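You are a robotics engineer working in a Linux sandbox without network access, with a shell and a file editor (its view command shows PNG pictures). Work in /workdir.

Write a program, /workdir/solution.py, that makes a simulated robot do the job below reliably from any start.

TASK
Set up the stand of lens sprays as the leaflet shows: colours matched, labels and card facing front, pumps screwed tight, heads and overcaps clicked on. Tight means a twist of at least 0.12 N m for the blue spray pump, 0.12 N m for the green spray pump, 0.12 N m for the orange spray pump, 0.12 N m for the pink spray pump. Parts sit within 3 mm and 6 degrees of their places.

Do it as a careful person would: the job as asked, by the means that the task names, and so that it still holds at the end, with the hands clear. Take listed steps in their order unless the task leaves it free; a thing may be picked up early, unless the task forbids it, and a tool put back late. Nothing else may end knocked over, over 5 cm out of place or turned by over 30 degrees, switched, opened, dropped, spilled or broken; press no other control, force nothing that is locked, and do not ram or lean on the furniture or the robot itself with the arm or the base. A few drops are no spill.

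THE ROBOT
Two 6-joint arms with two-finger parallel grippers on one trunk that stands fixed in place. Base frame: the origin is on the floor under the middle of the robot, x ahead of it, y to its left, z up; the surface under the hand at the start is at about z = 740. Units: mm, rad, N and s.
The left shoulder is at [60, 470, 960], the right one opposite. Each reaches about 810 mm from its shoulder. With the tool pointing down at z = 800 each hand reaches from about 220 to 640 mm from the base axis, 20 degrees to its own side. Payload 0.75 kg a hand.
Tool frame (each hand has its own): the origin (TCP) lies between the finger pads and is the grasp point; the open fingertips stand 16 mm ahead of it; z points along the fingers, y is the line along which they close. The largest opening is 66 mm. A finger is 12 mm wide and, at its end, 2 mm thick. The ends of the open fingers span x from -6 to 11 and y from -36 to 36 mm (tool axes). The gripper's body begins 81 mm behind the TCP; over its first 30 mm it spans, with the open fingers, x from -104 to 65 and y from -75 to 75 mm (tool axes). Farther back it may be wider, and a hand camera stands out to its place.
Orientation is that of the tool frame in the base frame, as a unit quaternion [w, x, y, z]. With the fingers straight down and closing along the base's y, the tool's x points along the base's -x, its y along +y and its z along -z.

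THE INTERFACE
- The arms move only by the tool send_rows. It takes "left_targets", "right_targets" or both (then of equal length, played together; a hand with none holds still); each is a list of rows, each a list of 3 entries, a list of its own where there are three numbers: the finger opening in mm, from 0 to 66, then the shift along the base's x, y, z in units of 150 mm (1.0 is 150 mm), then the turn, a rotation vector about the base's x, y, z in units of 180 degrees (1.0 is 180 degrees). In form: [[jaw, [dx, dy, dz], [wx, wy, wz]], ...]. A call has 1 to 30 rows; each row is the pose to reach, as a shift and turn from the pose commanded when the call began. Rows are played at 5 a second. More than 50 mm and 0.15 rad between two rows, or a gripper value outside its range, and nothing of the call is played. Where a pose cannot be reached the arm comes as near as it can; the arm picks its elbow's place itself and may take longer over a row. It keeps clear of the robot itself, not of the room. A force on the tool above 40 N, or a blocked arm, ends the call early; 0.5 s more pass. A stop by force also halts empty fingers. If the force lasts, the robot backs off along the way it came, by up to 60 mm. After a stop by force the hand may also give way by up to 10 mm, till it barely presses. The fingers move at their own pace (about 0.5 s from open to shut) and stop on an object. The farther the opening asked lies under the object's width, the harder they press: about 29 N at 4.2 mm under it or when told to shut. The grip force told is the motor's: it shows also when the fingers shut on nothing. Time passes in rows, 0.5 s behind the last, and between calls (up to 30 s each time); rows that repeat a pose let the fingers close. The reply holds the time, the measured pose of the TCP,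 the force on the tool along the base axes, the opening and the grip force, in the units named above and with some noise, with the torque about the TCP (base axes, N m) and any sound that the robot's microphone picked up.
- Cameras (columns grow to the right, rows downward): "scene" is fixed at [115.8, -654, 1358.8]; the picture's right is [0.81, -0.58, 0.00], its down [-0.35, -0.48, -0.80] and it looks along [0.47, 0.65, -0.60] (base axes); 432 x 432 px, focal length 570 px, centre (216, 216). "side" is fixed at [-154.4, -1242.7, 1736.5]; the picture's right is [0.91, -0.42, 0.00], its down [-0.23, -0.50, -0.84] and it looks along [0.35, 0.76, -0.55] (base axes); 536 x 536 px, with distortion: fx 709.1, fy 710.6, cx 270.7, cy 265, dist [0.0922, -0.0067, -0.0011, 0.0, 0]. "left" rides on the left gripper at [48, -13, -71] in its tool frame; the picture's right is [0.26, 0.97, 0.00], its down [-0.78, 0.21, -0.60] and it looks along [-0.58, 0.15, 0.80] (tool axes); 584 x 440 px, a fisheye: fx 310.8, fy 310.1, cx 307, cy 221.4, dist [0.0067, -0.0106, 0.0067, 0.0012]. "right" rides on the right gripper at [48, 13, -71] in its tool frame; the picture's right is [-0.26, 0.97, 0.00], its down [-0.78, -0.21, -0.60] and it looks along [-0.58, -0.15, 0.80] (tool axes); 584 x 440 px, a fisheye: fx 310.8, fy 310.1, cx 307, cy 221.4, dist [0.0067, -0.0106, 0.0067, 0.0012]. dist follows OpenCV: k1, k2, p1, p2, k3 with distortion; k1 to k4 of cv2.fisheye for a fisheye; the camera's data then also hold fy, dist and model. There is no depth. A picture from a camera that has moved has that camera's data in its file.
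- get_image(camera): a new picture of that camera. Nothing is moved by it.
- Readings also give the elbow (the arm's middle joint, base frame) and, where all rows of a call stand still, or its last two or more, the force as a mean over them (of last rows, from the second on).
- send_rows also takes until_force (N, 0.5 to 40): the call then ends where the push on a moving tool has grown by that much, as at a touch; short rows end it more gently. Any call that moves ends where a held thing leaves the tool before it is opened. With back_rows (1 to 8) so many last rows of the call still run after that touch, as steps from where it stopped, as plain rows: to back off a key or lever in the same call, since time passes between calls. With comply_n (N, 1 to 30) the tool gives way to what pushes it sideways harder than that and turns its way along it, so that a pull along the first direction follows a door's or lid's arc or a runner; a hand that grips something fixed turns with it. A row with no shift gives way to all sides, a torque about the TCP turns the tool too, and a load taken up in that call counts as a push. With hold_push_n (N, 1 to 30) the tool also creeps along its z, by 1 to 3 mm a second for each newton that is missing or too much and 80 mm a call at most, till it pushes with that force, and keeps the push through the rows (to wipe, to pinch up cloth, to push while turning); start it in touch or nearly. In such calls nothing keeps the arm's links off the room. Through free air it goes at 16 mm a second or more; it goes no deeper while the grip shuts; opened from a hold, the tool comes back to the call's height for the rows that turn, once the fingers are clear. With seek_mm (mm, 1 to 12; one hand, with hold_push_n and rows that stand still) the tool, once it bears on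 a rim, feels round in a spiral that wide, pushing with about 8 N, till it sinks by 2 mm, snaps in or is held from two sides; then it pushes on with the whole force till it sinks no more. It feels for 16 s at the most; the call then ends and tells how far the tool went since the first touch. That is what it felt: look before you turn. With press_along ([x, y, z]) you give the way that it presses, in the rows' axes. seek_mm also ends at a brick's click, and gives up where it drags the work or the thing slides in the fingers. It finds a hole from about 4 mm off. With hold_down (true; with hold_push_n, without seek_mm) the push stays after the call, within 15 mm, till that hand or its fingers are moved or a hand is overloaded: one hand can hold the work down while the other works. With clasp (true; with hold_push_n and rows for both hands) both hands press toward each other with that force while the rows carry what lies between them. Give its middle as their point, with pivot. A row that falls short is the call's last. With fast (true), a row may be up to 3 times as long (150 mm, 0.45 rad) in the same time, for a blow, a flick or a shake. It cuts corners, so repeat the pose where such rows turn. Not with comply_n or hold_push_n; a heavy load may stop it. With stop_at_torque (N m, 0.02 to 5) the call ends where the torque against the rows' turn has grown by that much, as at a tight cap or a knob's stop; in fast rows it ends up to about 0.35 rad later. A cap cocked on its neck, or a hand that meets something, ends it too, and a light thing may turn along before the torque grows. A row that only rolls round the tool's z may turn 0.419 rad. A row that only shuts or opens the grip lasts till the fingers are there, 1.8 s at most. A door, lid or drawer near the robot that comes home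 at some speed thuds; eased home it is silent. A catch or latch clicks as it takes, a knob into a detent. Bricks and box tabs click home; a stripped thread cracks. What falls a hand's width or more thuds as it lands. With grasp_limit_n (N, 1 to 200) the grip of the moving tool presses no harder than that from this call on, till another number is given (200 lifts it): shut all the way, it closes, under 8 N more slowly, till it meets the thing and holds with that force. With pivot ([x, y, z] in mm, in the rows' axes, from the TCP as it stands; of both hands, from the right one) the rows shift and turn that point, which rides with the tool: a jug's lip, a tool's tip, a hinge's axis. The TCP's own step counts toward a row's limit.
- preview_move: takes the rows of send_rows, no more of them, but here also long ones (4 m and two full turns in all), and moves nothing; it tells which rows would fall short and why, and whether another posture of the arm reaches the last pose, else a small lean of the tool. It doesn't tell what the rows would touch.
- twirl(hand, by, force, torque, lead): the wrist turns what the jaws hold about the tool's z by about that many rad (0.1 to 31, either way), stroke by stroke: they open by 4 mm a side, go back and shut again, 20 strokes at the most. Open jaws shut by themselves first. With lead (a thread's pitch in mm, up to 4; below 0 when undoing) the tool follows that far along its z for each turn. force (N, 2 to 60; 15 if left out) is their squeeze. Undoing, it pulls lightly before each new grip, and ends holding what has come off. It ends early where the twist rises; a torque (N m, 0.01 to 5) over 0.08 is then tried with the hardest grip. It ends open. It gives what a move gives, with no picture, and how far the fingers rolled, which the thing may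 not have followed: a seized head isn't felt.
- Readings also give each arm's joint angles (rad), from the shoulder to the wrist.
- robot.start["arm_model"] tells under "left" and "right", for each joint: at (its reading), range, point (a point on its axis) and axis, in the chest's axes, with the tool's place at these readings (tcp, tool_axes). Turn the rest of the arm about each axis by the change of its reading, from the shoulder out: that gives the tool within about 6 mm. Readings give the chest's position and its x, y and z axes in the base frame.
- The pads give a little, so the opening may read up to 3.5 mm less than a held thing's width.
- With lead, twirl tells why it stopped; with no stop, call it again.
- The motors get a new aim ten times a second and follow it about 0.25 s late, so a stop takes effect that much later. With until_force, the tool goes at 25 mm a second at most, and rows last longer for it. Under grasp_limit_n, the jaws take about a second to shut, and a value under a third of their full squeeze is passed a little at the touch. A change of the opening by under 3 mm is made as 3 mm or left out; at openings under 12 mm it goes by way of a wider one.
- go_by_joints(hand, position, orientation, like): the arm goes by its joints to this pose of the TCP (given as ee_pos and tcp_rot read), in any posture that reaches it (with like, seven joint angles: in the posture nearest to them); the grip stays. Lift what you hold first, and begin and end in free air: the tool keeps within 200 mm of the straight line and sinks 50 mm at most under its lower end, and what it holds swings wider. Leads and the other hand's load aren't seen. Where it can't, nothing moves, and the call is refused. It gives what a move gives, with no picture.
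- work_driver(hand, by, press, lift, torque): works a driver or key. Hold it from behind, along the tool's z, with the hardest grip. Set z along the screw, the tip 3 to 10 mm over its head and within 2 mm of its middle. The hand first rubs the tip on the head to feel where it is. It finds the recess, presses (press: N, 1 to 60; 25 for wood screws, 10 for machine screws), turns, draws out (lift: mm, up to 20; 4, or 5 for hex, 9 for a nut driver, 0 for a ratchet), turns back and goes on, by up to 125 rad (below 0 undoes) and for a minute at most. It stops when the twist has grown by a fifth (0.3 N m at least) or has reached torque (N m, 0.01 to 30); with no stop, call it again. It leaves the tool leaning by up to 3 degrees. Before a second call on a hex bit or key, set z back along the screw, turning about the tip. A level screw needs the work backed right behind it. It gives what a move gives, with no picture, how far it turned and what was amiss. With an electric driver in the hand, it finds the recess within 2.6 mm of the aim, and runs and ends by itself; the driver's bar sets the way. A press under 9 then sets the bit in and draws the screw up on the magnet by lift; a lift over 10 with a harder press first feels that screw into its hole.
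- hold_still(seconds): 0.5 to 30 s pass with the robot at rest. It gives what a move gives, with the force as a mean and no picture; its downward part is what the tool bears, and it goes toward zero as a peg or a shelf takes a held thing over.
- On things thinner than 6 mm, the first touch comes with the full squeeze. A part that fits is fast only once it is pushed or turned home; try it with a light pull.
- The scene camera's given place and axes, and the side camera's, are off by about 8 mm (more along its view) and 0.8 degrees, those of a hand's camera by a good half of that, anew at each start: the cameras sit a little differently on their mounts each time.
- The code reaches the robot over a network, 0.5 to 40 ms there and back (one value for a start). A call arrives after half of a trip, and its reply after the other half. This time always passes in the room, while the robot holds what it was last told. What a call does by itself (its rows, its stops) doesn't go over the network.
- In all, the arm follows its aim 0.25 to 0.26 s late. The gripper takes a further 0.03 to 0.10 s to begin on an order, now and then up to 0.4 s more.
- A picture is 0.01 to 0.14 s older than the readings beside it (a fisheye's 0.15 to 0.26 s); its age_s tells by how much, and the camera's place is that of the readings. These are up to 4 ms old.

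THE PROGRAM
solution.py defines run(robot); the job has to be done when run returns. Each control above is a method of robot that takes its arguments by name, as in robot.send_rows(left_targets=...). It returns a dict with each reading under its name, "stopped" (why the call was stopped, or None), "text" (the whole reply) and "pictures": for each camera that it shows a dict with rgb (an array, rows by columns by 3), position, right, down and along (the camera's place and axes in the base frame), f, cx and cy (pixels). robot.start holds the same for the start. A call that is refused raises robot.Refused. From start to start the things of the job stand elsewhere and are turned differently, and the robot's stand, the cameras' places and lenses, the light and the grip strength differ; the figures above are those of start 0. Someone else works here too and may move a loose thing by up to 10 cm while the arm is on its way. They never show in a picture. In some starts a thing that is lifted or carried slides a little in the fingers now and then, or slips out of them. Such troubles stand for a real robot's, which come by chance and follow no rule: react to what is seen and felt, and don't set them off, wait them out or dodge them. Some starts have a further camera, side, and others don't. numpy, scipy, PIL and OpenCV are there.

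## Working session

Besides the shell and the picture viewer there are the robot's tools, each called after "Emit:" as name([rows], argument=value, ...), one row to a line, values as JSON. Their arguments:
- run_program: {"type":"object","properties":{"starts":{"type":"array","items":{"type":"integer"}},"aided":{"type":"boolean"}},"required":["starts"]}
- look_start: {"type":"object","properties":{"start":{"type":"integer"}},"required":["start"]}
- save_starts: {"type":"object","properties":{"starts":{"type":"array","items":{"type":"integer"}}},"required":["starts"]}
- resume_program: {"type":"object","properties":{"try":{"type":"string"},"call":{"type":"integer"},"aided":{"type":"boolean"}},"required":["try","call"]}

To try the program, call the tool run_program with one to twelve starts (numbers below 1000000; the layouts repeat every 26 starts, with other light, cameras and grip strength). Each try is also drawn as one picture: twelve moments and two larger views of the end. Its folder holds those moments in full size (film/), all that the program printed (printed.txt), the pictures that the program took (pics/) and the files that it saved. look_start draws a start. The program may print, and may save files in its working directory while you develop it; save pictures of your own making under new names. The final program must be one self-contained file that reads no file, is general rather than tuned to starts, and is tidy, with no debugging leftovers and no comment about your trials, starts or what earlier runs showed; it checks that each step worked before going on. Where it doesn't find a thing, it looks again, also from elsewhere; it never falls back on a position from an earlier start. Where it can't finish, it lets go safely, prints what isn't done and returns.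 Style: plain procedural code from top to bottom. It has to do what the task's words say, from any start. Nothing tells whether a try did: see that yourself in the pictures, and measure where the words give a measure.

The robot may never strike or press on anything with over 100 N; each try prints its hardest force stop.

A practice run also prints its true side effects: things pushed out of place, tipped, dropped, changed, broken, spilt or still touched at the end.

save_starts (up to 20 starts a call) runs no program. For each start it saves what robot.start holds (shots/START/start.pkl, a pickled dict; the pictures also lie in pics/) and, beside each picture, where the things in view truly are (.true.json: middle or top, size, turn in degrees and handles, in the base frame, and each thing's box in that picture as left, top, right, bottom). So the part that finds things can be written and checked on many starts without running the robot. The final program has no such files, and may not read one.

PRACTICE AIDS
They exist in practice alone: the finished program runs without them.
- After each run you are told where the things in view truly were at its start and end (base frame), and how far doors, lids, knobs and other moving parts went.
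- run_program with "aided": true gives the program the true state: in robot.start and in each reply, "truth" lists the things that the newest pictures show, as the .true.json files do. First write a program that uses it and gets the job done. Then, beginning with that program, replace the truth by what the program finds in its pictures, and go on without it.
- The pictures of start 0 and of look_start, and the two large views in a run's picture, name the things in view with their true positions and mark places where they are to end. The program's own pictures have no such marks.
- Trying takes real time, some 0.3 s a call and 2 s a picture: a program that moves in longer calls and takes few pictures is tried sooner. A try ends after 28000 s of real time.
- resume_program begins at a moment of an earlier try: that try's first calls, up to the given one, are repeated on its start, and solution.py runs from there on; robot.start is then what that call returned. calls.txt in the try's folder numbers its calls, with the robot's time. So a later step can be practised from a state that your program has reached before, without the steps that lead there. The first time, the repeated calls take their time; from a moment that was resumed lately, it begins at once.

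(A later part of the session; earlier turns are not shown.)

```bash
cd /workdir && cat src/h_find.py; cat mk.sh dev/stop.py dev/j.py dev/dbg.py dev/common.py
```

```text
# ---------------------------------------------------------------- finding things
# Colour votes from all pictures give likely places; there each way of resting is tried against
# the colours and then the edges. Label, nozzle and opening tell which way round a thing is.

MAT_TOP = 749.0
SURVEY = [(300, 330, 950, 0, 100, 0), (420, 340, 940, -35, 80, 25), (490, 210, 970, -35, 55, -25),
          (470, 60, 960, -15, 60, 35), (400, -30, 960, -45, 70, 0), (370, 30, 930, -30, 95, -25),
          (290, 130, 1010, 5, 75, 20), (270, 0, 930, -15, 105, 40), (400, 170, 930, -5, 85, -50),
          (330, 230, 910, -30, 60, 0), (430, 270, 1010, 0, 95, 0)]


def lattice(*axes):
    return np.stack(np.meshgrid(*axes, indexing="ij"), -1).reshape(-1, len(axes)).astype(float)


def ring(radius, count=12):
    return radius * turn(2, np.arange(count) * 2 * np.pi / count)[:, :, 0]


# points on a mark, points beside it, the way it faces, and the least contrast of a white mark (below 0: of a dark hollow)
MARK = {"bottle": (lattice([-16.7], [-9, -3, 3, 9], [27, 33, 49, 56]), lattice([-16.7], [-9, 0, 9], [14, 19]), FRONT, 0.36),
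        "head": (lattice([-6.8], [-0.8, 0, 0.8], [8.7, 9.5, 10.3]),
                 np.array([(-5.4, -3.9, 9), (-6.4, 4, 9), (-5.4, -3.9, 7), (-6.4, 4, 7), (-6.6, 0, 4.5)]), FRONT, 0.2),
        "cap": (np.vstack([ring(3.3), ring(6), ring(8.3)]), ring(10.5), -UP, -0.3)}


def name_of(thing):
    return " ".join(filter(None, (thing["colour"], thing["kind"])))


def middle_of(thing):
    return apply(place_of(thing), SHAPES[thing["kind"]][0]["middle"])


def has_heading(thing):
    return thing["kind"] not in ("pump", "cap") or abs(place_of(thing)[2, 2]) < 0.9


def survey():
    """Takes pictures from many postures and calibrates arms and cameras with them."""
    views = []
    for hand in HANDS:
        park(OTHER[hand])
        side, own = -SIDE[hand], []
        for x, y, z, heading, pitch, roll in SURVEY:
            travel(hand, pose((x, side * y - 30 * (side < 0), z), aimed(side * heading * DEG, pitch * DEG, side * roll * DEG)))
            own.append(look(hand))
        find_mount(hand, own)
        views += own
    for view in views:
        place_view(view, STATE["offset"][view["hand"]], STATE["mount"][view["hand"]])
    calibrate(views)
    return views


def on_furniture(points):
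    """The places on table, mat, stand or rack that lie under points."""
    floor = np.full(len(points), -np.inf)
    for kind in FIXED:
        frame = STATE["things"][kind, None]["pose"]
        for part in SHAPES[kind]:
            local = apply(inverse(frame), points) * (1, 1, 0) + part["middle"] * UP
            inside = (local @ part["planes"][:, :3].T + part["planes"][:, 3]).max(1) < 0
            floor[inside] = np.maximum(floor[inside], frame[2, 3] + part["corners"][:, 2].max())
    return np.c_[points[:, :2], floor]


def painted(view, points, paint):
    pixels = project(view, points)
    return likeness(sample(view["rgb"], pixels), paint) * in_picture(view, pixels)


def votes(views, points, paint):
    """The share of the pictures with a clear sight of each point that show a paint there."""
    shown = np.array([in_picture(view, project(view, points)) & in_sight(view, points, paint=paint) for view in views])
    return (shown * [painted(view, points, paint) for view in views]).sum(0) / (shown.sum(0) + 0.15 * len(views) ** 0.7)


def best_views(thing, views, count=7):
    """The nearest pictures that show most of a thing."""
    points, merits = outer_points(thing), []
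    for view in views:
        own = apply(place_of(thing, view), points)
        share = (in_picture(view, project(view, own), 4) & in_sight(view, own, [thing])).mean()
        merits.append(share ** 2 / norm(own.mean(0) - view["eye"][:3, 3]) * (share > 0.3))
    return [views[k] for k in np.argsort(merits)[::-1][:count] if merits[k] > 0]


def colour_match(thing, views, frames=None):
    """For poses of a thing: the share of it that shows in its colour, and that of its surroundings."""
    parts = [part for part in SHAPES[thing["kind"]] if part["paint"] == "own"]
    points = np.vstack([part["corners"][::5] for part in parts])
    middle, half = (points.min(0) + points.max(0)) / 2, np.ptp(points, axis=0) / 2
    shells = [middle + (points - middle) * (1 + grow / half) for grow in (-1.8, 3.5)]
    sums = np.zeros((2, 1 if frames is None else len(frames), 2))
    for view in views:
        own = place_of(thing, view)[None] if frames is None else frames
        for total, shell in zip(sums, shells):
            world = apply(own, shell).reshape(-1, 3)
            shown = in_picture(view, project(view, world))
            if len(own) == 1:
                shown &= in_sight(view, world, [thing], paint=thing["colour"])
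            total += np.stack([painted(view, world, thing["colour"]) * shown, shown], 1).reshape(len(own), -1, 2).sum(1)
    return sums[..., 0] / (sums[..., 1] + 0.15 * len(points))


def mark_shown(thing, views, frame):
    """How strongly the pictures speak for (above 0) or against a thing's mark being where a pose has it."""
    total, (on, beside, facing, least) = 0.0, MARK[thing["kind"]]
    for view in views:
        world, sight = apply(frame, np.vstack([on, beside])), view["eye"][:3, 3] - apply(frame, on.mean(0))
        weight = np.clip(unit(sight) @ frame[:3, :3] @ facing - 0.15, 0, 0.45) * min(700 / norm(sight), 4)
        if weight and in_picture(view, project(view, world)).all() and in_sight(view, world, [thing]).all():
            rgb = sample(view["rgb"], project(view, world)) + 12.0
            inner, outer = np.split(np.log(rgb.min(1)) if least > 0 else -np.log(rgb.max(1)), [len(on)])
            contrast = (inner.mean() if least > 0 else np.percentile(inner, 80)) - np.median(outer)
            total += weight * np.clip((contrast - abs(least)) / 0.22, -1, 1.5)
    return total


def orient(thing, views):
    """Turns a thing the way round that its mark shows; returns the way to look from if that is in doubt."""
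    kind, middle = thing["kind"], SHAPES[thing["kind"]][0]["middle"]
    if kind not in MARK:
        return None
    rots = turn(0, np.array([0, np.pi])) if kind == "cap" else turn(2, np.arange(0, 360, 90 if kind == "bottle" else 10) * DEG)
    frames = thing["pose"] @ pose(middle - rots @ middle, rots)
    shown = np.array([mark_shown(thing, views, frame) for frame in frames])
    facings = frames[:, :3, :3] @ MARK[kind][2]
    best = shown.argmax()
    rivals = np.where(facings @ facings[best] < 0.6, shown, -np.inf)
    thing["pose"] = frames[best]
    STATE["dbg"] = (shown[best], rivals.max())
    if shown[best] - rivals.max() > 1 and shown[best] > (0.5 if kind == "head" else -0.5):
        return None
    unsure = (shown > shown[best] - 1) & (facings[:, 2] > -0.5)
    return facings[np.argmax(np.where(unsure, -np.abs(shown) - 0.2 * facings[:, 0], -np.inf))]


def resting_turns(kind, raised):
    yaws = turn(2, np.arange(0, 360, 15) * DEG)
    standing, lying = {"bottle": (6, 24), "pump": (1, 0) if raised else (0, 24), "head": (1, 0), "cap": (1, 12)}[kind]
    return np.vstack([yaws[:standing], yaws[:lying] @ turn(1, np.pi / 2)])


def likely_spots(kind, colour, views):
    """The middles of the patches on the furniture that most pictures show in a colour."""
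    grid = on_furniture(apply(the("mat")["pose"], lattice(np.arange(-225, 285, 3.5), np.arange(-330, 325, 3.5), [0])))
    grid = grid[grid[:, 2] < MAT_TOP + (40 if kind == "bottle" else 70)]
    grid = grid[np.argsort(-sum(painted(view, grid + 5 * UP, colour) for view in views))[:2500]]
    score, spots = votes(views, grid + 5 * UP, colour), []
    while len(spots) < 15 and score.max() > 0.35:
        peak = grid[score.argmax()]
        near = (norm(grid - peak) < 45) & (score > 0.6 * score.max()) & (grid[:, 2] == peak[2])
        blob = connected_components(norm(grid[near, None] - grid[near]) < 6)[1]
        spots.append(grid[near][blob == blob[score[near].argmax()]].mean(0))
        score[norm(grid - peak) < 22] = 0
    return spots


def likely_poses(kind, colour, views):
    """The standing and the lying poses that match the colours best, each with the pictures that show it."""
    tried = {True: [], False: []}
    for spot in likely_spots(kind, colour, views):
        raised = spot[2] > MAT_TOP + 40
        frames = np.array([pose(spot, rot) if kind == "pump" and raised else resting(kind, spot, rot)
                           for rot in resting_turns(kind, raised)])
        thing = {"kind": kind, "colour": colour, "pose": frames[0]}
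        seen = best_views(thing, views, 5)
        shifts = lattice([-2, -1, 0, 1, 2], [-2, -1, 0, 1, 2], [0]) * (5 if kind == "bottle" else 2.5)
        trials = moved(frames[:, None], shifts).reshape(-1, 4, 4)
        inner, outer = colour_match(thing, seen, trials)
        merit = (inner - 0.6 * outer) * (0.8 if raised != (kind == "pump") else 1)
        if kind == "pump" and not raised and seen:
            tube = apply(trials, lattice([0], [0], np.arange(-45, -4, 5))).reshape(-1, 3)
            merit += 0.6 * inner * np.mean([painted(view, tube, "white") for view in seen], 0).reshape(len(trials), -1).mean(1)
        for upright, poses in tried.items():
            own = np.where((trials[:, 2, 2] > 0.9) == upright, merit, -1)
            poses += [(own.max(), trials[own.argmax()], seen)] * int(own.max() > 0.2)
    return [trial[1:] for poses in tried.values() for trial in sorted(poses, key=lambda trial: -trial[0])[:3]]


def find(sought, views):
    """Looks for a loose thing in pictures; tells whether it is found."""
    kind, colour, found = sought["kind"], sought["colour"], []
    STATE["things"].pop((kind, colour), None)
    STATE["dbg"] = []
    for frame, seen in likely_poses(kind, colour, views) if views else ():
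        thing = {"kind": kind, "colour": colour, "pose": frame}
        edges = fit(thing, seen, [4, 4, 1.5, 0, 0, 0.2 * has_heading(thing)]) - 0.12 * (kind == "pump" and not is_upright(thing))
        inner, outer = colour_match(thing, seen)[:, 0]
        found.append((edges + inner - 0.6 * outer, edges > 0.2 and inner > 0.55 and edges + inner > 0.9, thing["pose"]))
        STATE["dbg"] = sorted(STATE["dbg"] + [np.array([found[-1][0], edges, inner, outer])], key=lambda f: -f[0])[:2]
    _, good, frame = max(found, key=lambda trial: trial[0], default=(0, False, None))
    if good:
        STATE["things"][kind, colour] = sought
        sought.update(pose=frame, hand=None, base=None)
    return good


def view_of(points, things=(), earlier=(), toward=None, away=150):
    """A list of one picture of points by the free hand that is better placed for it, or of none."""
    views = []
    for hand in sorted(HANDS, key=lambda hand: norm(shoulder(hand) - points[0])):
        if not views and not load_of(hand):
            make_room(hand)
            views = watch(hand, points, things, earlier, toward, away)
    return views


def search(thing, views):
    """Looks over ever more of the table, outward from where a thing was thought to be, till it is found."""
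    spots = on_furniture(apply(the("mat")["pose"], lattice(np.arange(-200, 270, 30), np.arange(-300, 301, 30), [0])))
    spots = spots[spots[:, 2] < MAT_TOP + 70] + 10 * UP
    spots = spots[gaps(spots, 0) > 0]
    spots = spots[np.argsort(norm(spots - middle_of(thing)))]
    for _ in range(25):
        for view in views:
            spots = spots[~(in_picture(view, project(view, spots), 20) & in_sight(view, spots) & (norm(spots - view["eye"][:3, 3]) < 400))]
        if not len(spots):
            break
        new, spots = view_of(spots[:1], toward=UP, away=250), spots[1:]
        views += new
        if new and find(thing, views):
            return
    raise Failed(f"the {name_of(thing)} is not found")


def is_still_there(thing):
    """Looks at a thing's place from up to three sides."""
    views = []
    for _ in range(3):
        views += view_of(middle_of(thing)[None], [thing] + riders(thing), views, away=180)
        if fit_resting(thing, views[-1:], 3, 3) > 0.2:
            return True
    return False


def inspect(thing):
    """Makes sure by fresh pictures where a thing is and which way round."""
    thing["sure"] = bool(thing.get("base") or thing["kind"] == "card") and is_still_there(thing)
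    if thing["sure"]:
        return
    if thing["kind"] == "card":
        raise Failed("the card is not where it was")
    views, toward = [], None
    for _ in range(5):
        views += view_of(middle_of(thing)[None], [thing], views, toward, 150 if views else 220)
        if not find(thing, views):
            search(thing, views)
        toward, asked = orient(thing, views), toward
        note("inspect", name_of(thing), middle_of(thing), thing["pose"][:3, 0], thing["pose"][2, 2], toward, STATE["dbg"])
        thing["sure"] = toward is None
        if (thing["sure"] or (asked is not None and toward @ asked > 0.9)) and len(best_views(thing, views)) > 1:
            break
    fit_resting(thing, best_views(thing, views), 2)


def find_stand(stand, views):
    """Looks for the dark block that is the stand; tells whether it is found."""
    STATE["things"].pop(("stand", None), None)
    xs, ys = np.arange(330, 740, 5), np.arange(-330, 330, 5)
    dark = votes(views, lattice(xs, ys, [MAT_TOP + 30]), "dark").reshape(len(xs), len(ys)).astype(np.float32)
    STATE["things"]["stand", None], before, trials = stand, stand["pose"], []
    for yaw in np.arange(-45, 46, 3) * DEG:
        local = np.abs(lattice(np.arange(-160, 161, 5), np.arange(-170, 171, 5), [0]) @ turn(2, yaw))[:, :2] - (45, 135)
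        inside, around = local.max(1) < 0, np.abs(local.max(1) - 18) < 12
        match = cv2.filter2D(dark, -1, (inside / inside.sum() - around / around.sum()).reshape(65, -1))
        i, j = np.unravel_index(match.argmax(), match.shape)
        trials.append((match.max(), xs[i], ys[j], yaw))
    match, x, y, yaw = max(trials)
    put(stand, pose((x, y, before[2, 3]), turn(2, yaw)))
    if match > 0.25 and fit(stand, best_views(stand, views, 10), [6, 6, 2, 0, 0, 0.04], 12) > 0.15:
        return True
    put(stand, before)
    return False


def check_stand():
    """Looks whether the stand is where it was, and finds it anew if not."""
    stand, views = the("stand"), []
    for side in (0, -1, 1):
        views += view_of(middle_of(stand)[None] + 20 * UP, [stand] + riders(stand), toward=(-0.5, 0.7 * side, 1), away=270)
        if not views or fit_resting(stand, views, 4, 2) > 0.25:
            return
    find_stand(stand, views)


def find_kit(views):
    """Finds the stand, and with it the mat and the fixtures; then the card in its holder."""
    stand = {"kind": "stand", "colour": None, "pose": pose(MAT_TOP * UP)}
    if not find_stand(stand, views):
        raise Failed("the stand is not found")
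    STATE["things"].update({(kind, None): dict(stand, kind=kind) for kind in FIXED})
    card = {"kind": "card", "colour": None, "pose": stand["pose"] @ pose(GROOVE)}
    card["sure"] = fit(card, best_views(card, views, 8), [4, 4, 2, 0, 0.05, 0.02]) > 0.2
    STATE["things"]["card", None] = card


def find_all(views):
    """Finds the kit and its parts; a part that is not found is first sought where its kind is kept."""
    find_kit(views)
    kept = {"bottle": GROOVE + (70, 0, 0), "pump": (115, -165, 56), "cap": (-110, -220, 0), "head": (0, -220, 0)}
    parts = {(kind, colour): {"kind": kind, "colour": colour, "pose": the("mat")["pose"] @ pose(place), "sure": False}
             for kind, place in kept.items() for colour in COLOURS}
    for thing in [thing for thing in parts.values() if find(thing, views)]:
        seen = best_views(thing, views)
        thing["sure"] = orient(thing, views) is None and len(seen) > 2
        fit(thing, seen, [2, 2, 1.5, 0, 0, 0.1 * has_heading(thing)], 4)
    for key, thing in parts.items():
        if key not in STATE["things"]:
            attempt(inspect, thing, 1)
    return parts
#!/bin/bash
cd /workdir; cat src/[a-y]_*.py dev/dbg.py dev/common.py "$@" > solution.py; python3 -m py_compile solution.py
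STOP=None; MOST=14
def ONLY(parts): return COLOURS

def run(robot):
  try:
    if 'SAVED' in globals():
        restore(robot); job(robot,STATE['parts'],STATE['done'])
    else: job(robot)
  except Enough: print("enough")
  finally: dump()
import pickle, time, copy, base64, zlib
np.set_printoptions(precision=2, suppress=True, linewidth=170)
STEERS=[]; VIEWS=[]; TEXTS=[]; MARKS={}; BASE=[0]; TRUTH=[None]
_look=look
def look(hand):
    v=_look(hand); v['things']=copy.deepcopy(STATE['things']); v['truth']=TRUTH[0]; VIEWS.append(dict(v,rgb=None,call=BASE[0]+len(TEXTS),jpg=cv2.imencode('.jpg',v['rgb'],[cv2.IMWRITE_JPEG_QUALITY,93,cv2.IMWRITE_JPEG_SAMPLING_FACTOR,cv2.IMWRITE_JPEG_SAMPLING_FACTOR_444])[1])); v.pop('things'); v.pop('truth'); return v
def snapshot():
    s={k:v for k,v in STATE.items() if k not in('robot','dbg','views')}; s['lens']={h:dict(v,rgb=np.zeros((440,584,0))) for h,v in s.get('lens',{}).items()}; s['reading']={k:v for k,v in s['reading'].items() if k!='pictures'}
    return copy.deepcopy(s)
def mark(name):
    MARKS[name]=(BASE[0]+len(TEXTS),snapshot()); note('MARK',name,MARKS[name][0])
def dump():
    LOG.flush()
    for i in range(0,len(VIEWS),200): pickle.dump(VIEWS[i:i+200],open('v%04d.pkl'%i,'wb'))
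    pickle.dump((None,snapshot(),STATE['robot'].start.get('truth')),open('views.pkl','wb')); pickle.dump(STEERS,open('steers.pkl','wb'))
    pickle.dump(TEXTS,open('texts.pkl','wb')); mark('end'); pickle.dump(MARKS,open('marks.pkl','wb'))
_print=print; LOG=open('log.txt','w'); TROUBLES=[0]
class Enough(Exception): pass
def print(*a):
    _print(*a); _print('>>>>',*a,file=LOG)
def note(*a):
    _print('%4d'%len(VIEWS),*[str(x).replace('np.float64','').replace('np.int64','') if not isinstance(x,float) else round(x,2) for x in a],file=LOG); LOG.flush()
    if a[0]=='TROUBLE':
        TROUBLES[0]+=1
        if TROUBLES[0]>=MOST: raise Enough()
_call=call
def call(name,**k):
    r=_call(name,**k); TEXTS.append((name,r['text'])); TRUTH[0]=r.get('truth')
    extra=[l for l in r['text'].split('\n') if not l.startswith(('stops so far','clock','left_','right_','chest','left joints','right joints'))]
    if extra and name!='get_image' and name!='go_by_joints': note('  SAID',' | '.join(extra)[:200])
    return r
def restore(robot):
    n,s=pickle.loads(zlib.decompress(base64.b64decode(SAVED))); STATE['snaps']=0; STATE.update(s); STATE['robot']=robot; BASE[0]=n
    if not STATE.get('lens'): STATE['lens']={h:look(h) for h in HANDS}
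    return STATE['things']
KIND={'bottle':'bottle','pump':'pump','head':'head','overcap':'cap','card':'card'}
def from_truth(truth):
    th={}
    for t in truth:
        w=t['name'].split()
        if w[-1] not in KIND: continue
        kind=KIND[w[-1]]; col=w[0] if kind!='card' else None
        R=turn(2,(t['yaw']+90)*DEG)
        if t['tilt']>45: R=turn(2,t['yaw']*DEG)@turn(1,90*DEG)
        cz={'bottle':37,'pump':-10,'head':7,'cap':13.5,'card':85}[kind]
        th[kind,col]=dict(kind=kind,colour=col,pose=pose(np.array(t['centre'])-R@[0,0,cz],R))
    C=th['card',None]['pose'][:3,3]
    for k in FIXED: th[k,None]=dict(kind=k,colour=None,pose=pose(C+(-117,-160,-1)))
    return th
def aided_world(robot):
    take_over(robot)
    views=survey()
    tr={}
    for r in [robot.start]+[call('get_image',camera='scene')]:
        for t in r['truth']: tr[t['name']]=t
    th=STATE['things']=from_truth(tr.values())
    for k,t in th.items():
        if k[0] in('fixtures','mat'): continue
        fit(t,views,[4,4,3,0,0.03*(k[0]=='card'),0.2*has_heading(t)])
    for k in('fixtures','mat'): th[k,None]['pose']=th['stand',None]['pose']
    return th
def truth(*names):
    r=call('get_image',camera='scene')
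    for t in r['truth']:
        if any(n in t['name'] for n in names): note('TRUE',t['name'],t['centre'],t['yaw'],t['tilt'],t['foot_top_z'])
def seat(col): return STATE['things']['stand',None]['pose']@pose((-14,90-60*COLOURS.index(col),10))
```

```bash
cd /workdir && ls runs | tail -14; for r in 26 46 47; do echo == $r; grep -n -B22 "fingers did not close" runs/024_start$r/log.txt | cut -c1-200 | head -40; done
```

```text
023_start7
023_start8
024_start26
024_start32
024_start35
024_start36
024_start38
024_start41
024_start44
024_start45
024_start46
024_start47
024_start49
024_start51
== 26
849- 272 MARK head_blue 1576
850- 272 PLAN blue head ([('right', (10.0), [([-16.0, 65.0], '', 0.7), ([-15.0, 65.0], '', 0.7)]), ('left', (10.0), [([0.0, 60.0], '', 0.6), ([-0.0, 60.0], '', 0.0)])], 0)
851- 273 rest fit blue head 0.67 [1.93 0.5  0.1 ] -0.42
852- 274 rest fit blue head 0.63 [-1.38 -0.1  -0.41] 1.26
853- 275 rest fit blue head 0.64 [0.93 0.33 0.43] 0.22
854- 275     desc (2.6)0.0/-0.5 (1.6)1.6/0.5 (0.6)3.1/2.0 (1.1)0.0/-0.0 (0.3)1.1/2.0 [-0.09 -1.32] -0.8 
855- 275 width 12.5 28.0
856- 275    lift [-1.51 -1.63  2.09] [-0.09  0.35 -0.18]
857- 275    lift [-2.65 -3.24  6.67] [-0.62  0.72 -0.29]
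858- 275    lift [-0.73 -2.28 11.81] [-0.39  0.15 -0.29]
859- 275    lift [-0.05  0.35 17.26] [-0.24  0.08 -0.06]
860- 275    lift [ 1.86  1.92 25.76] [ 0.24 -0.67  0.24]
861- 276 held fit blue head [0.48 0.4  0.35 0.28 0.23 0.14 0.25 0.12] [-0.56  0.18  0.67] [-0.8  -2.03 -0.8 ]
862- 277 held fit blue head [0.53 0.44 0.38 0.23 0.21 0.12 0.2  0.1 ] [-0.01 -0.22  0.02] [-0.49 -1.08 -0.78]
863- 277     desc (2.8)0.0/0.1 (0.1)3.0/0.0 (0.7)3.0/3.5 (1.4)3.0/1.1 (2.0)3.0/5.2 (0.5)3.0/0.1 (1.5)3.0/0.0 (1.6)3.0/-0.0 [2.29 0.44] -2.9 STOP
864- 278 rest fit blue head 0.66 [-1.03  0.41  0.1 ] -2.43
865- 278 PLAN blue head ([('left', (10.0), [([-2.0, 60.0], '', 0.6), ([-0.0, 60.0], '', 0.0)])], 0)
866- 279 rest fit blue head 0.7 [0.08 0.26 0.47] -0.41
867- 280 rest fit blue head 0.65 [-0.6  -0.35  0.82] -0.69
868- 281 rest fit blue head 0.32 [-0.26 -0.03  0.27] 0.0
869- 281     desc (0.8)1.7/0.9 (1.4)0.0/-0.1 (1.9)0.0/0.2 (2.0)0.0/0.0 (0.5)2.7/1.5 (0.5)1.1/0.3 (0.8)0.0/1.3 [0.28 0.07] -0.4 
870- 281 width 0.0 20.5
871:>>>> blue head: the fingers did not close on the blue head
== 46
862- 276 rest fit stand 0.39 [-0.38 -1.8  -0.03] -0.28
863- 276 rest fit pink bottle 0.47 [-0.01  0.    0.02] 0.26
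864- 276     desc (1.3)0.0/0.0 (1.4)0.0/0.0 (0.4)2.9/0.0 (0.8)2.9/5.5 [ 1.43 -0.38] -2.6 
865- 276 STROKE 3.12 14 [0.26 0.2  0.19]
866- 277 rest fit stand 0.36 [0.62 0.03 0.05] -1.21
867- 277 rest fit pink bottle 0.49 [-0.17 -0.33  0.1 ] 1.25
868- 277     desc (0.3)0.8/-0.1 (0.2)0.9/1.7 [0.67 0.46] -0.8 
869- 277 STROKE 3.25 20 [0.28 0.28 0.35]
870- 279 rest fit stand 0.51 [ 2.86  1.63 -1.09] -1.39
871- 279 rest fit pink bottle 0.52 [-0.19 -1.02  0.92] -1.52
872- 279 rest fit pink pump 0.46 [-0.07  0.02  0.16] -0.0
873- 279 rest fit stand 0.5 [ 0.02  0.04 -0.39] 0.0
874- 279 rest fit pink bottle 0.51 [-0.21 -1.04  0.93] -1.54
875- 279 rest fit pink pump 0.45 [-0.07  0.09  0.1 ] -0.0
876- 279 RESULT pink pump [-0.07  0.02  0.16] -2.79 [0.46 0.38]
877- 279 MARK head_blue 1609
878- 279 PLAN blue head ([('right', (10.0), [([-2.0, 60.0], '', 0.6), ([0.0, 60.0], '', 0.6)]), ('left', (10.0), [([0.0, 60.0], '', 0.6), ([-1.0, 60.0], '', 0.0)])], 0)
879- 280 rest fit blue head 0.82 [ 0.81  0.52 -0.85] 1.53
880- 281 rest fit blue head 0.66 [ 0.95  0.78 -0.52] 1.22
881- 282 rest fit blue head 0.34 [ 0.15 -0.03 -0.18] 0.07
882- 282     desc (1.2)0.0/-0.1 (0.2)3.2/1.5 (1.3)0.0/1.9 [-0.34  0.17] -0.2 
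883- 282 width 0.0 25.7
884:>>>> blue head: the fingers did not close on the blue head
== 47
854- 280 rest fit stand 0.48 [ 1.05 -1.52  0.26] -0.01
855- 280 rest fit pink bottle 0.53 [ 0.6  -0.45  0.32] -0.58
856- 280     desc (1.7)0.0/0.5 (1.4)0.0/-0.0 (1.4)0.0/-0.1 (0.3)1.8/1.4 [ 0.53 -0.34] 0.4 
857- 280 STROKE 3.12 14 [0.25 0.14 0.21]
858- 281 rest fit stand 0.47 [-0.74 -0.13 -1.2 ] 0.44
859- 281 rest fit pink bottle 0.51 [ 0.82 -0.69  0.45] 1.51
860- 281     desc (0.2)2.3/2.2 [0.51 0.33] 0.1 
861- 281 STROKE 3.25 20 [0.24 0.22 0.26]
862- 283 rest fit stand 0.47 [ 4.   -0.29 -0.38] -2.35
863- 283 rest fit pink bottle 0.46 [ 0.18 -0.21  0.27] -1.57
864- 283 rest fit pink pump 0.4 [-0.09  0.01  0.02] -0.0
865- 283 rest fit stand 0.47 [ 0.03  0.   -0.53] -0.01
866- 283 rest fit pink bottle 0.46 [ 0.15 -0.2   0.27] -1.4
867- 283 rest fit pink pump 0.4 [-0.08  0.01  0.03] 0.0
868- 283 RESULT pink pump [-0.09  0.01  0.02] -2.91 [0.4  0.34]
869- 283 MARK head_blue 1587
870- 283 PLAN blue head ([('right', (10.0), [([44.0, 65.0], '', 2.9), ([45.0, 65.0], '', 0.2)])], 0)
871- 284 rest fit blue head 0.71 [-0.97  0.19 -0.16] -1.45
872- 285 rest fit blue head 0.76 [ 0.67  0.78 -0.42] 0.67
873- 286 rest fit blue head 0.38 [ 0.12  0.16 -0.22] -0.01
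874- 286     desc (0.6)2.2/2.8 (0.3)1.4/0.5 (0.5)0.9/0.6 (1.5)0.0/0.2 (1.5)0.0/0.5 (1.4)0.0/-0.5 (0.8)0.0/1.0 [ 0.01 -0.49] -1.0 
875- 286 width 0.0 25.0
876:>>>> blue head: the fingers did not close on the blue head
```

```bash
cd /workdir && cat dev/lib.py dev/pics.py dev/trace.py dev/est.py dev/ov.py dev/lg.sh
```

```text
import pickle,time,sys,glob
exec(''.join(open(f).read() for f in sorted(glob.glob('/workdir/src/[a-y]_*.py'))))
np.set_printoptions(precision=2,suppress=True,linewidth=170)
def grid(ims,cols,out='/tmp/m.png'):
    h=max(i.shape[0] for i in ims);w=max(i.shape[1] for i in ims)
    W=np.zeros((h*((len(ims)+cols-1)//cols),w*cols,3),np.uint8)
    for k,i in enumerate(ims): W[h*(k//cols):h*(k//cols)+i.shape[0],w*(k%cols):w*(k%cols)+i.shape[1]]=i
    cv2.imwrite(out,W[...,::-1])
def crop(v,centre,half,size=300,pts=(),gamma=1.0,text=None):
    s=size/(2*half); c=np.asarray(centre,float)
    M=np.array([[-s,0,size/2+s*c[0]],[0,-s,size/2+s*c[1]]])
    im=cv2.warpAffine(v['rgb'],M,(size,size),flags=cv2.INTER_CUBIC)
    if gamma!=1: im=((im/255.)**gamma*255).astype(np.uint8)
    for P,col in pts:
        for p in np.reshape(P,(-1,2)): cv2.circle(im,tuple(np.round((M@[*p,1])*8).astype(int)),8,col,-1,shift=3)
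    if text: cv2.putText(im,str(text),(2,12),0,0.45,(255,255,0))
    return im
class Lazy(dict):
    def __missing__(s,k):
        if k!='rgb': raise KeyError(k)
        s[k]=cv2.imdecode(s['jpg'],1); return s[k]
def load(run):
    V,S,truth=pickle.load(open(f'/workdir/runs/{run}/views.pkl','rb'))
    STATE.update(S); STATE['things']={}
    if V is None:
        V=sum([pickle.load(open(f,'rb')) for f in sorted(glob.glob(f'/workdir/runs/{run}/v0*.pkl'))],[])
        V=[Lazy(v) for v in V]
        for v in V: v.pop('rgb')
    for v in V:
        if 'hands' not in v: v['hands']={v['hand']:(v['tool'],v['jaw'])}
    if run[:3]>='023':
        for v in V[:22]: place_view(v,STATE['offset'][v['hand']],STATE['mount'][v['hand']])
    return V,truth
exec(open('/workdir/dev/common.py').read())
def show(v,thing,half=None,size=300,gamma=1.0,text=None,edges=True):
    fr=place_of(thing,v); pts=[]; parts=SHAPES[thing['kind']]
    for p in parts:
        P,px,n=outline(v,thing,p,fr)
        if len(P): pts.append((px,(255,255,255)))
    allp=project(v,apply(fr,np.vstack([p['corners'] for p in parts if p['paint']])))
    c=(allp.min(0)+allp.max(0))/2
    return crop(v,c,half or np.ptp(allp,axis=0).max()*.7+4,size,pts if edges else (),gamma,text)
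def plane_view(v,origin,ex,ey,half,res,step,gamma=.8):
    hx,hy=half
    U,W=np.meshgrid(np.arange(-hx,hx,res),np.arange(-hy,hy,res))
    P=origin+U[...,None]*np.asarray(ex,float)-W[...,None]*np.asarray(ey,float)
    im=cv2.remap(v['rgb'],project(v,P).astype(np.float32),None,cv2.INTER_CUBIC); im=((im/255.)**gamma*255).astype(np.uint8); o=im.copy()
    for g in np.arange(-(hx//step)*step,hx,step): x=int(round((g+hx)/res)); cv2.line(o,(x,0),(x,9999),(255,255,255) if g else (255,0,0),1)
    for g in np.arange(-(hy//step)*step,hy,step): x=int(round((g+hy)/res)); cv2.line(o,(0,x),(9999,x),(255,255,255) if g else (255,0,0),1)
    return cv2.addWeighted(im,.65,o,.35,0)
def side_view(v,origin,half,res,step,gamma=.8):
    d=unit((origin-v['eye'][:3,3])*(1,1,0)); return plane_view(v,origin,np.cross(d,UP),UP,half,res,step,gamma)
def overlay(v,keys,scale=1.0,gamma=.8):
    STATE['things']=v['things']; im=cv2.resize(v['rgb'],None,fx=scale,fy=scale,interpolation=cv2.INTER_CUBIC if scale>1 else cv2.INTER_AREA); im=((im/255.)**gamma*255).astype(np.uint8)
    for k,t in v['things'].items():
        if k in keys or k[0] in keys:
            for p in SHAPES[t['kind']]:
                for px in outline(v,t,p,place_of(t,v))[1]: cv2.circle(im,tuple(np.round((px+.5)*scale*8-4).astype(int)),6,(255,0,0),-1,shift=3)
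    return np.ascontiguousarray(im[::-1,::-1])
def at_mark(run,name):
    n,s=pickle.load(open(f'/workdir/runs/{run}/marks.pkl','rb'))[name]; STATE.update(s); return STATE['things']
def note(*a): print(*a)
def mark(*a): pass
def at_call(run,n,things):
    import ast
    T=pickle.load(open(f'/workdir/runs/{run}/texts.pkl','rb')); r={}
    for name,t in T[:n]:
        for l in t.split('\n'):
            k,_,v=l.partition(': ')
            if k.startswith(('left_','right_')):
                try: r[k]=ast.literal_eval(v)
                except Exception: pass
    STATE['reading']=r; STATE['things']=things
# pics.py kind colour half  RUN:i,j,k RUN:...   [-e]
exec(open('/workdir/dev/lib.py').read())
a=[x for x in sys.argv[1:] if not x.startswith('-')]; ims=[]
for spec in a:
    run,kind,col,half,lst=spec.split(':'); V,_=load(run)
    for i in map(int,lst.split(',')):
        v=V[i-1]; STATE['things']=v['things']; t=v['things'][kind,col or None]
        c=apply(place_of(t,v),SHAPES[kind][0]['middle']); s=v['focal'][0]/norm(c-v['eye'][:3,3]); pts=[]
        if '-e' in sys.argv:
            for o in v['things'].values():
                if o['colour']==(col or None):
                    for p in SHAPES[o['kind']]: pts.append((outline(v,o,p,place_of(o,v))[1],(255,255,255) if o is t else (0,255,255)))
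        ims.append(crop(v,project(v,c),float(half)*s,300,pts,.75,f'{run.split("t")[-1]} {i}'))
grid(ims,4)
import pickle,sys
run,name=sys.argv[1:3]; a,b=(int(x) for x in sys.argv[3:5]) if len(sys.argv)>3 else (0,9999)
import glob; V=sum([pickle.load(open(f,'rb')) for f in sorted(glob.glob(f'/workdir/runs/{run}/v0*.pkl'))],[]); last={}
for i,v in list(enumerate(V))[a:b]:
    out=[]
    for t in v['truth'] or []:
        if any(all(w in t['name'] for w in n.split()) for n in name.split(',')):
            s=(*[int(c) for c in t['centre']],int(t['yaw']),t['tilt'])
            if last.get(t['name'])!=s: out.append('%s %s'%(t['name'].split()[0][0]+t['name'].split()[-1][:3],' '.join(map(str,s))))
            last[t['name']]=s
    if out: print(i+1,' | '.join(out))
# est.py RUN kind:colour,kind:colour from to : estimated minus true middle
exec(open('/workdir/dev/lib.py').read())
run=sys.argv[1]; keys=[tuple(k.split(':')) for k in sys.argv[2].split(',')]; a,b=map(int,sys.argv[3:5])
V,_=load(run); cz={'bottle':37,'pump':-10,'head':7,'cap':13.5,'card':85}
for i in range(a,b+1):
    v=V[i-1]; nxt=V[min(i,len(V)-1)]; out=[]
    for k,c in keys:
        t=v['things'].get((k,c or None))
        tr=[x for x in v['truth'] or [] if KIND.get(x['name'].split()[-1])==k and (not c or x['name'].startswith(c))]
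        if t is None: out.append('-'); continue
        m=apply(place_of(t,v),cz[k]*UP)
        out.append('%s%s est %s'%(c[:1],k[:3],m.round(1))+(' err %s yaw %d tilt %d'%((m-tr[0]['centre']).round(1),tr[0]['yaw'],tr[0]['tilt']) if tr else ''))
    print(i,v['hand'][0],' | '.join(out))
# ov.py RUN:i,j,k ... keys
exec(open('/workdir/dev/lib.py').read())
ims=[]; keys=sys.argv[-1].split(',')
for spec in sys.argv[1:-1]:
    run,lst=spec.split(':'); V,_=load(run)
    for i in map(int,lst.split(',')):
        im=overlay(V[i-1],keys); cv2.putText(im,f'{run.split("t")[-1]} {i} {V[i-1]["hand"]}',(2,14),0,.5,(255,255,0)); ims.append(im)
grid(ims,2 if len(ims)<5 else 3)
#!/bin/bash
# lg.sh RUN fromview toview [grep -v pattern]
awk -v a=$2 -v b=$3 '{ if ($1+0>0) n=$1+0; if (n>=a && n<=b) print }' /workdir/runs/$1/log.txt | grep -v "${4:-rest fit stand\|  lift }" | cut -c1-${W:-190}
```

```bash
cd /workdir && for r in 26 46 47; do python3 dev/trace.py 024_start$r "blue head" 270 295; echo; done; python3 dev/pics.py 024_start26:head:blue:40:279,280,281,282 024_start46:head:blue:40:280,281,282,283 024_start47:head:blue:40:284,285,286,287
```

```text
271 bhea 493 -235 756 -90 0
276 bhea 495 -235 782 -90 1
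277 bhea 380 0 786 -91 2
278 bhea 382 -2 756 -93 0
281 bhea 354 -49 756 -86 0
289 bhea 354 -50 777 -86 0
290 bhea 483 111 886 -90 1
291 bhea 505 109 875 -90 1
294 bhea 510 108 862 -90 1

271 bhea 493 -185 756 -90 0
281 bhea 487 -177 756 -90 0
282 bhea 463 -145 756 -90 0
289 bhea 463 -146 776 -90 0
290 bhea 374 1 784 -62 2
291 bhea 378 0 756 -64 0
295 bhea 378 0 777 -65 0

271 bhea 443 -334 756 -90 0
280 bhea 444 -334 756 -90 0
285 bhea 443 -333 756 -90 0
286 bhea 423 -252 756 -89 0
294 bhea 423 -251 778 -89 0
295 bhea 435 9 882 -92 1
```

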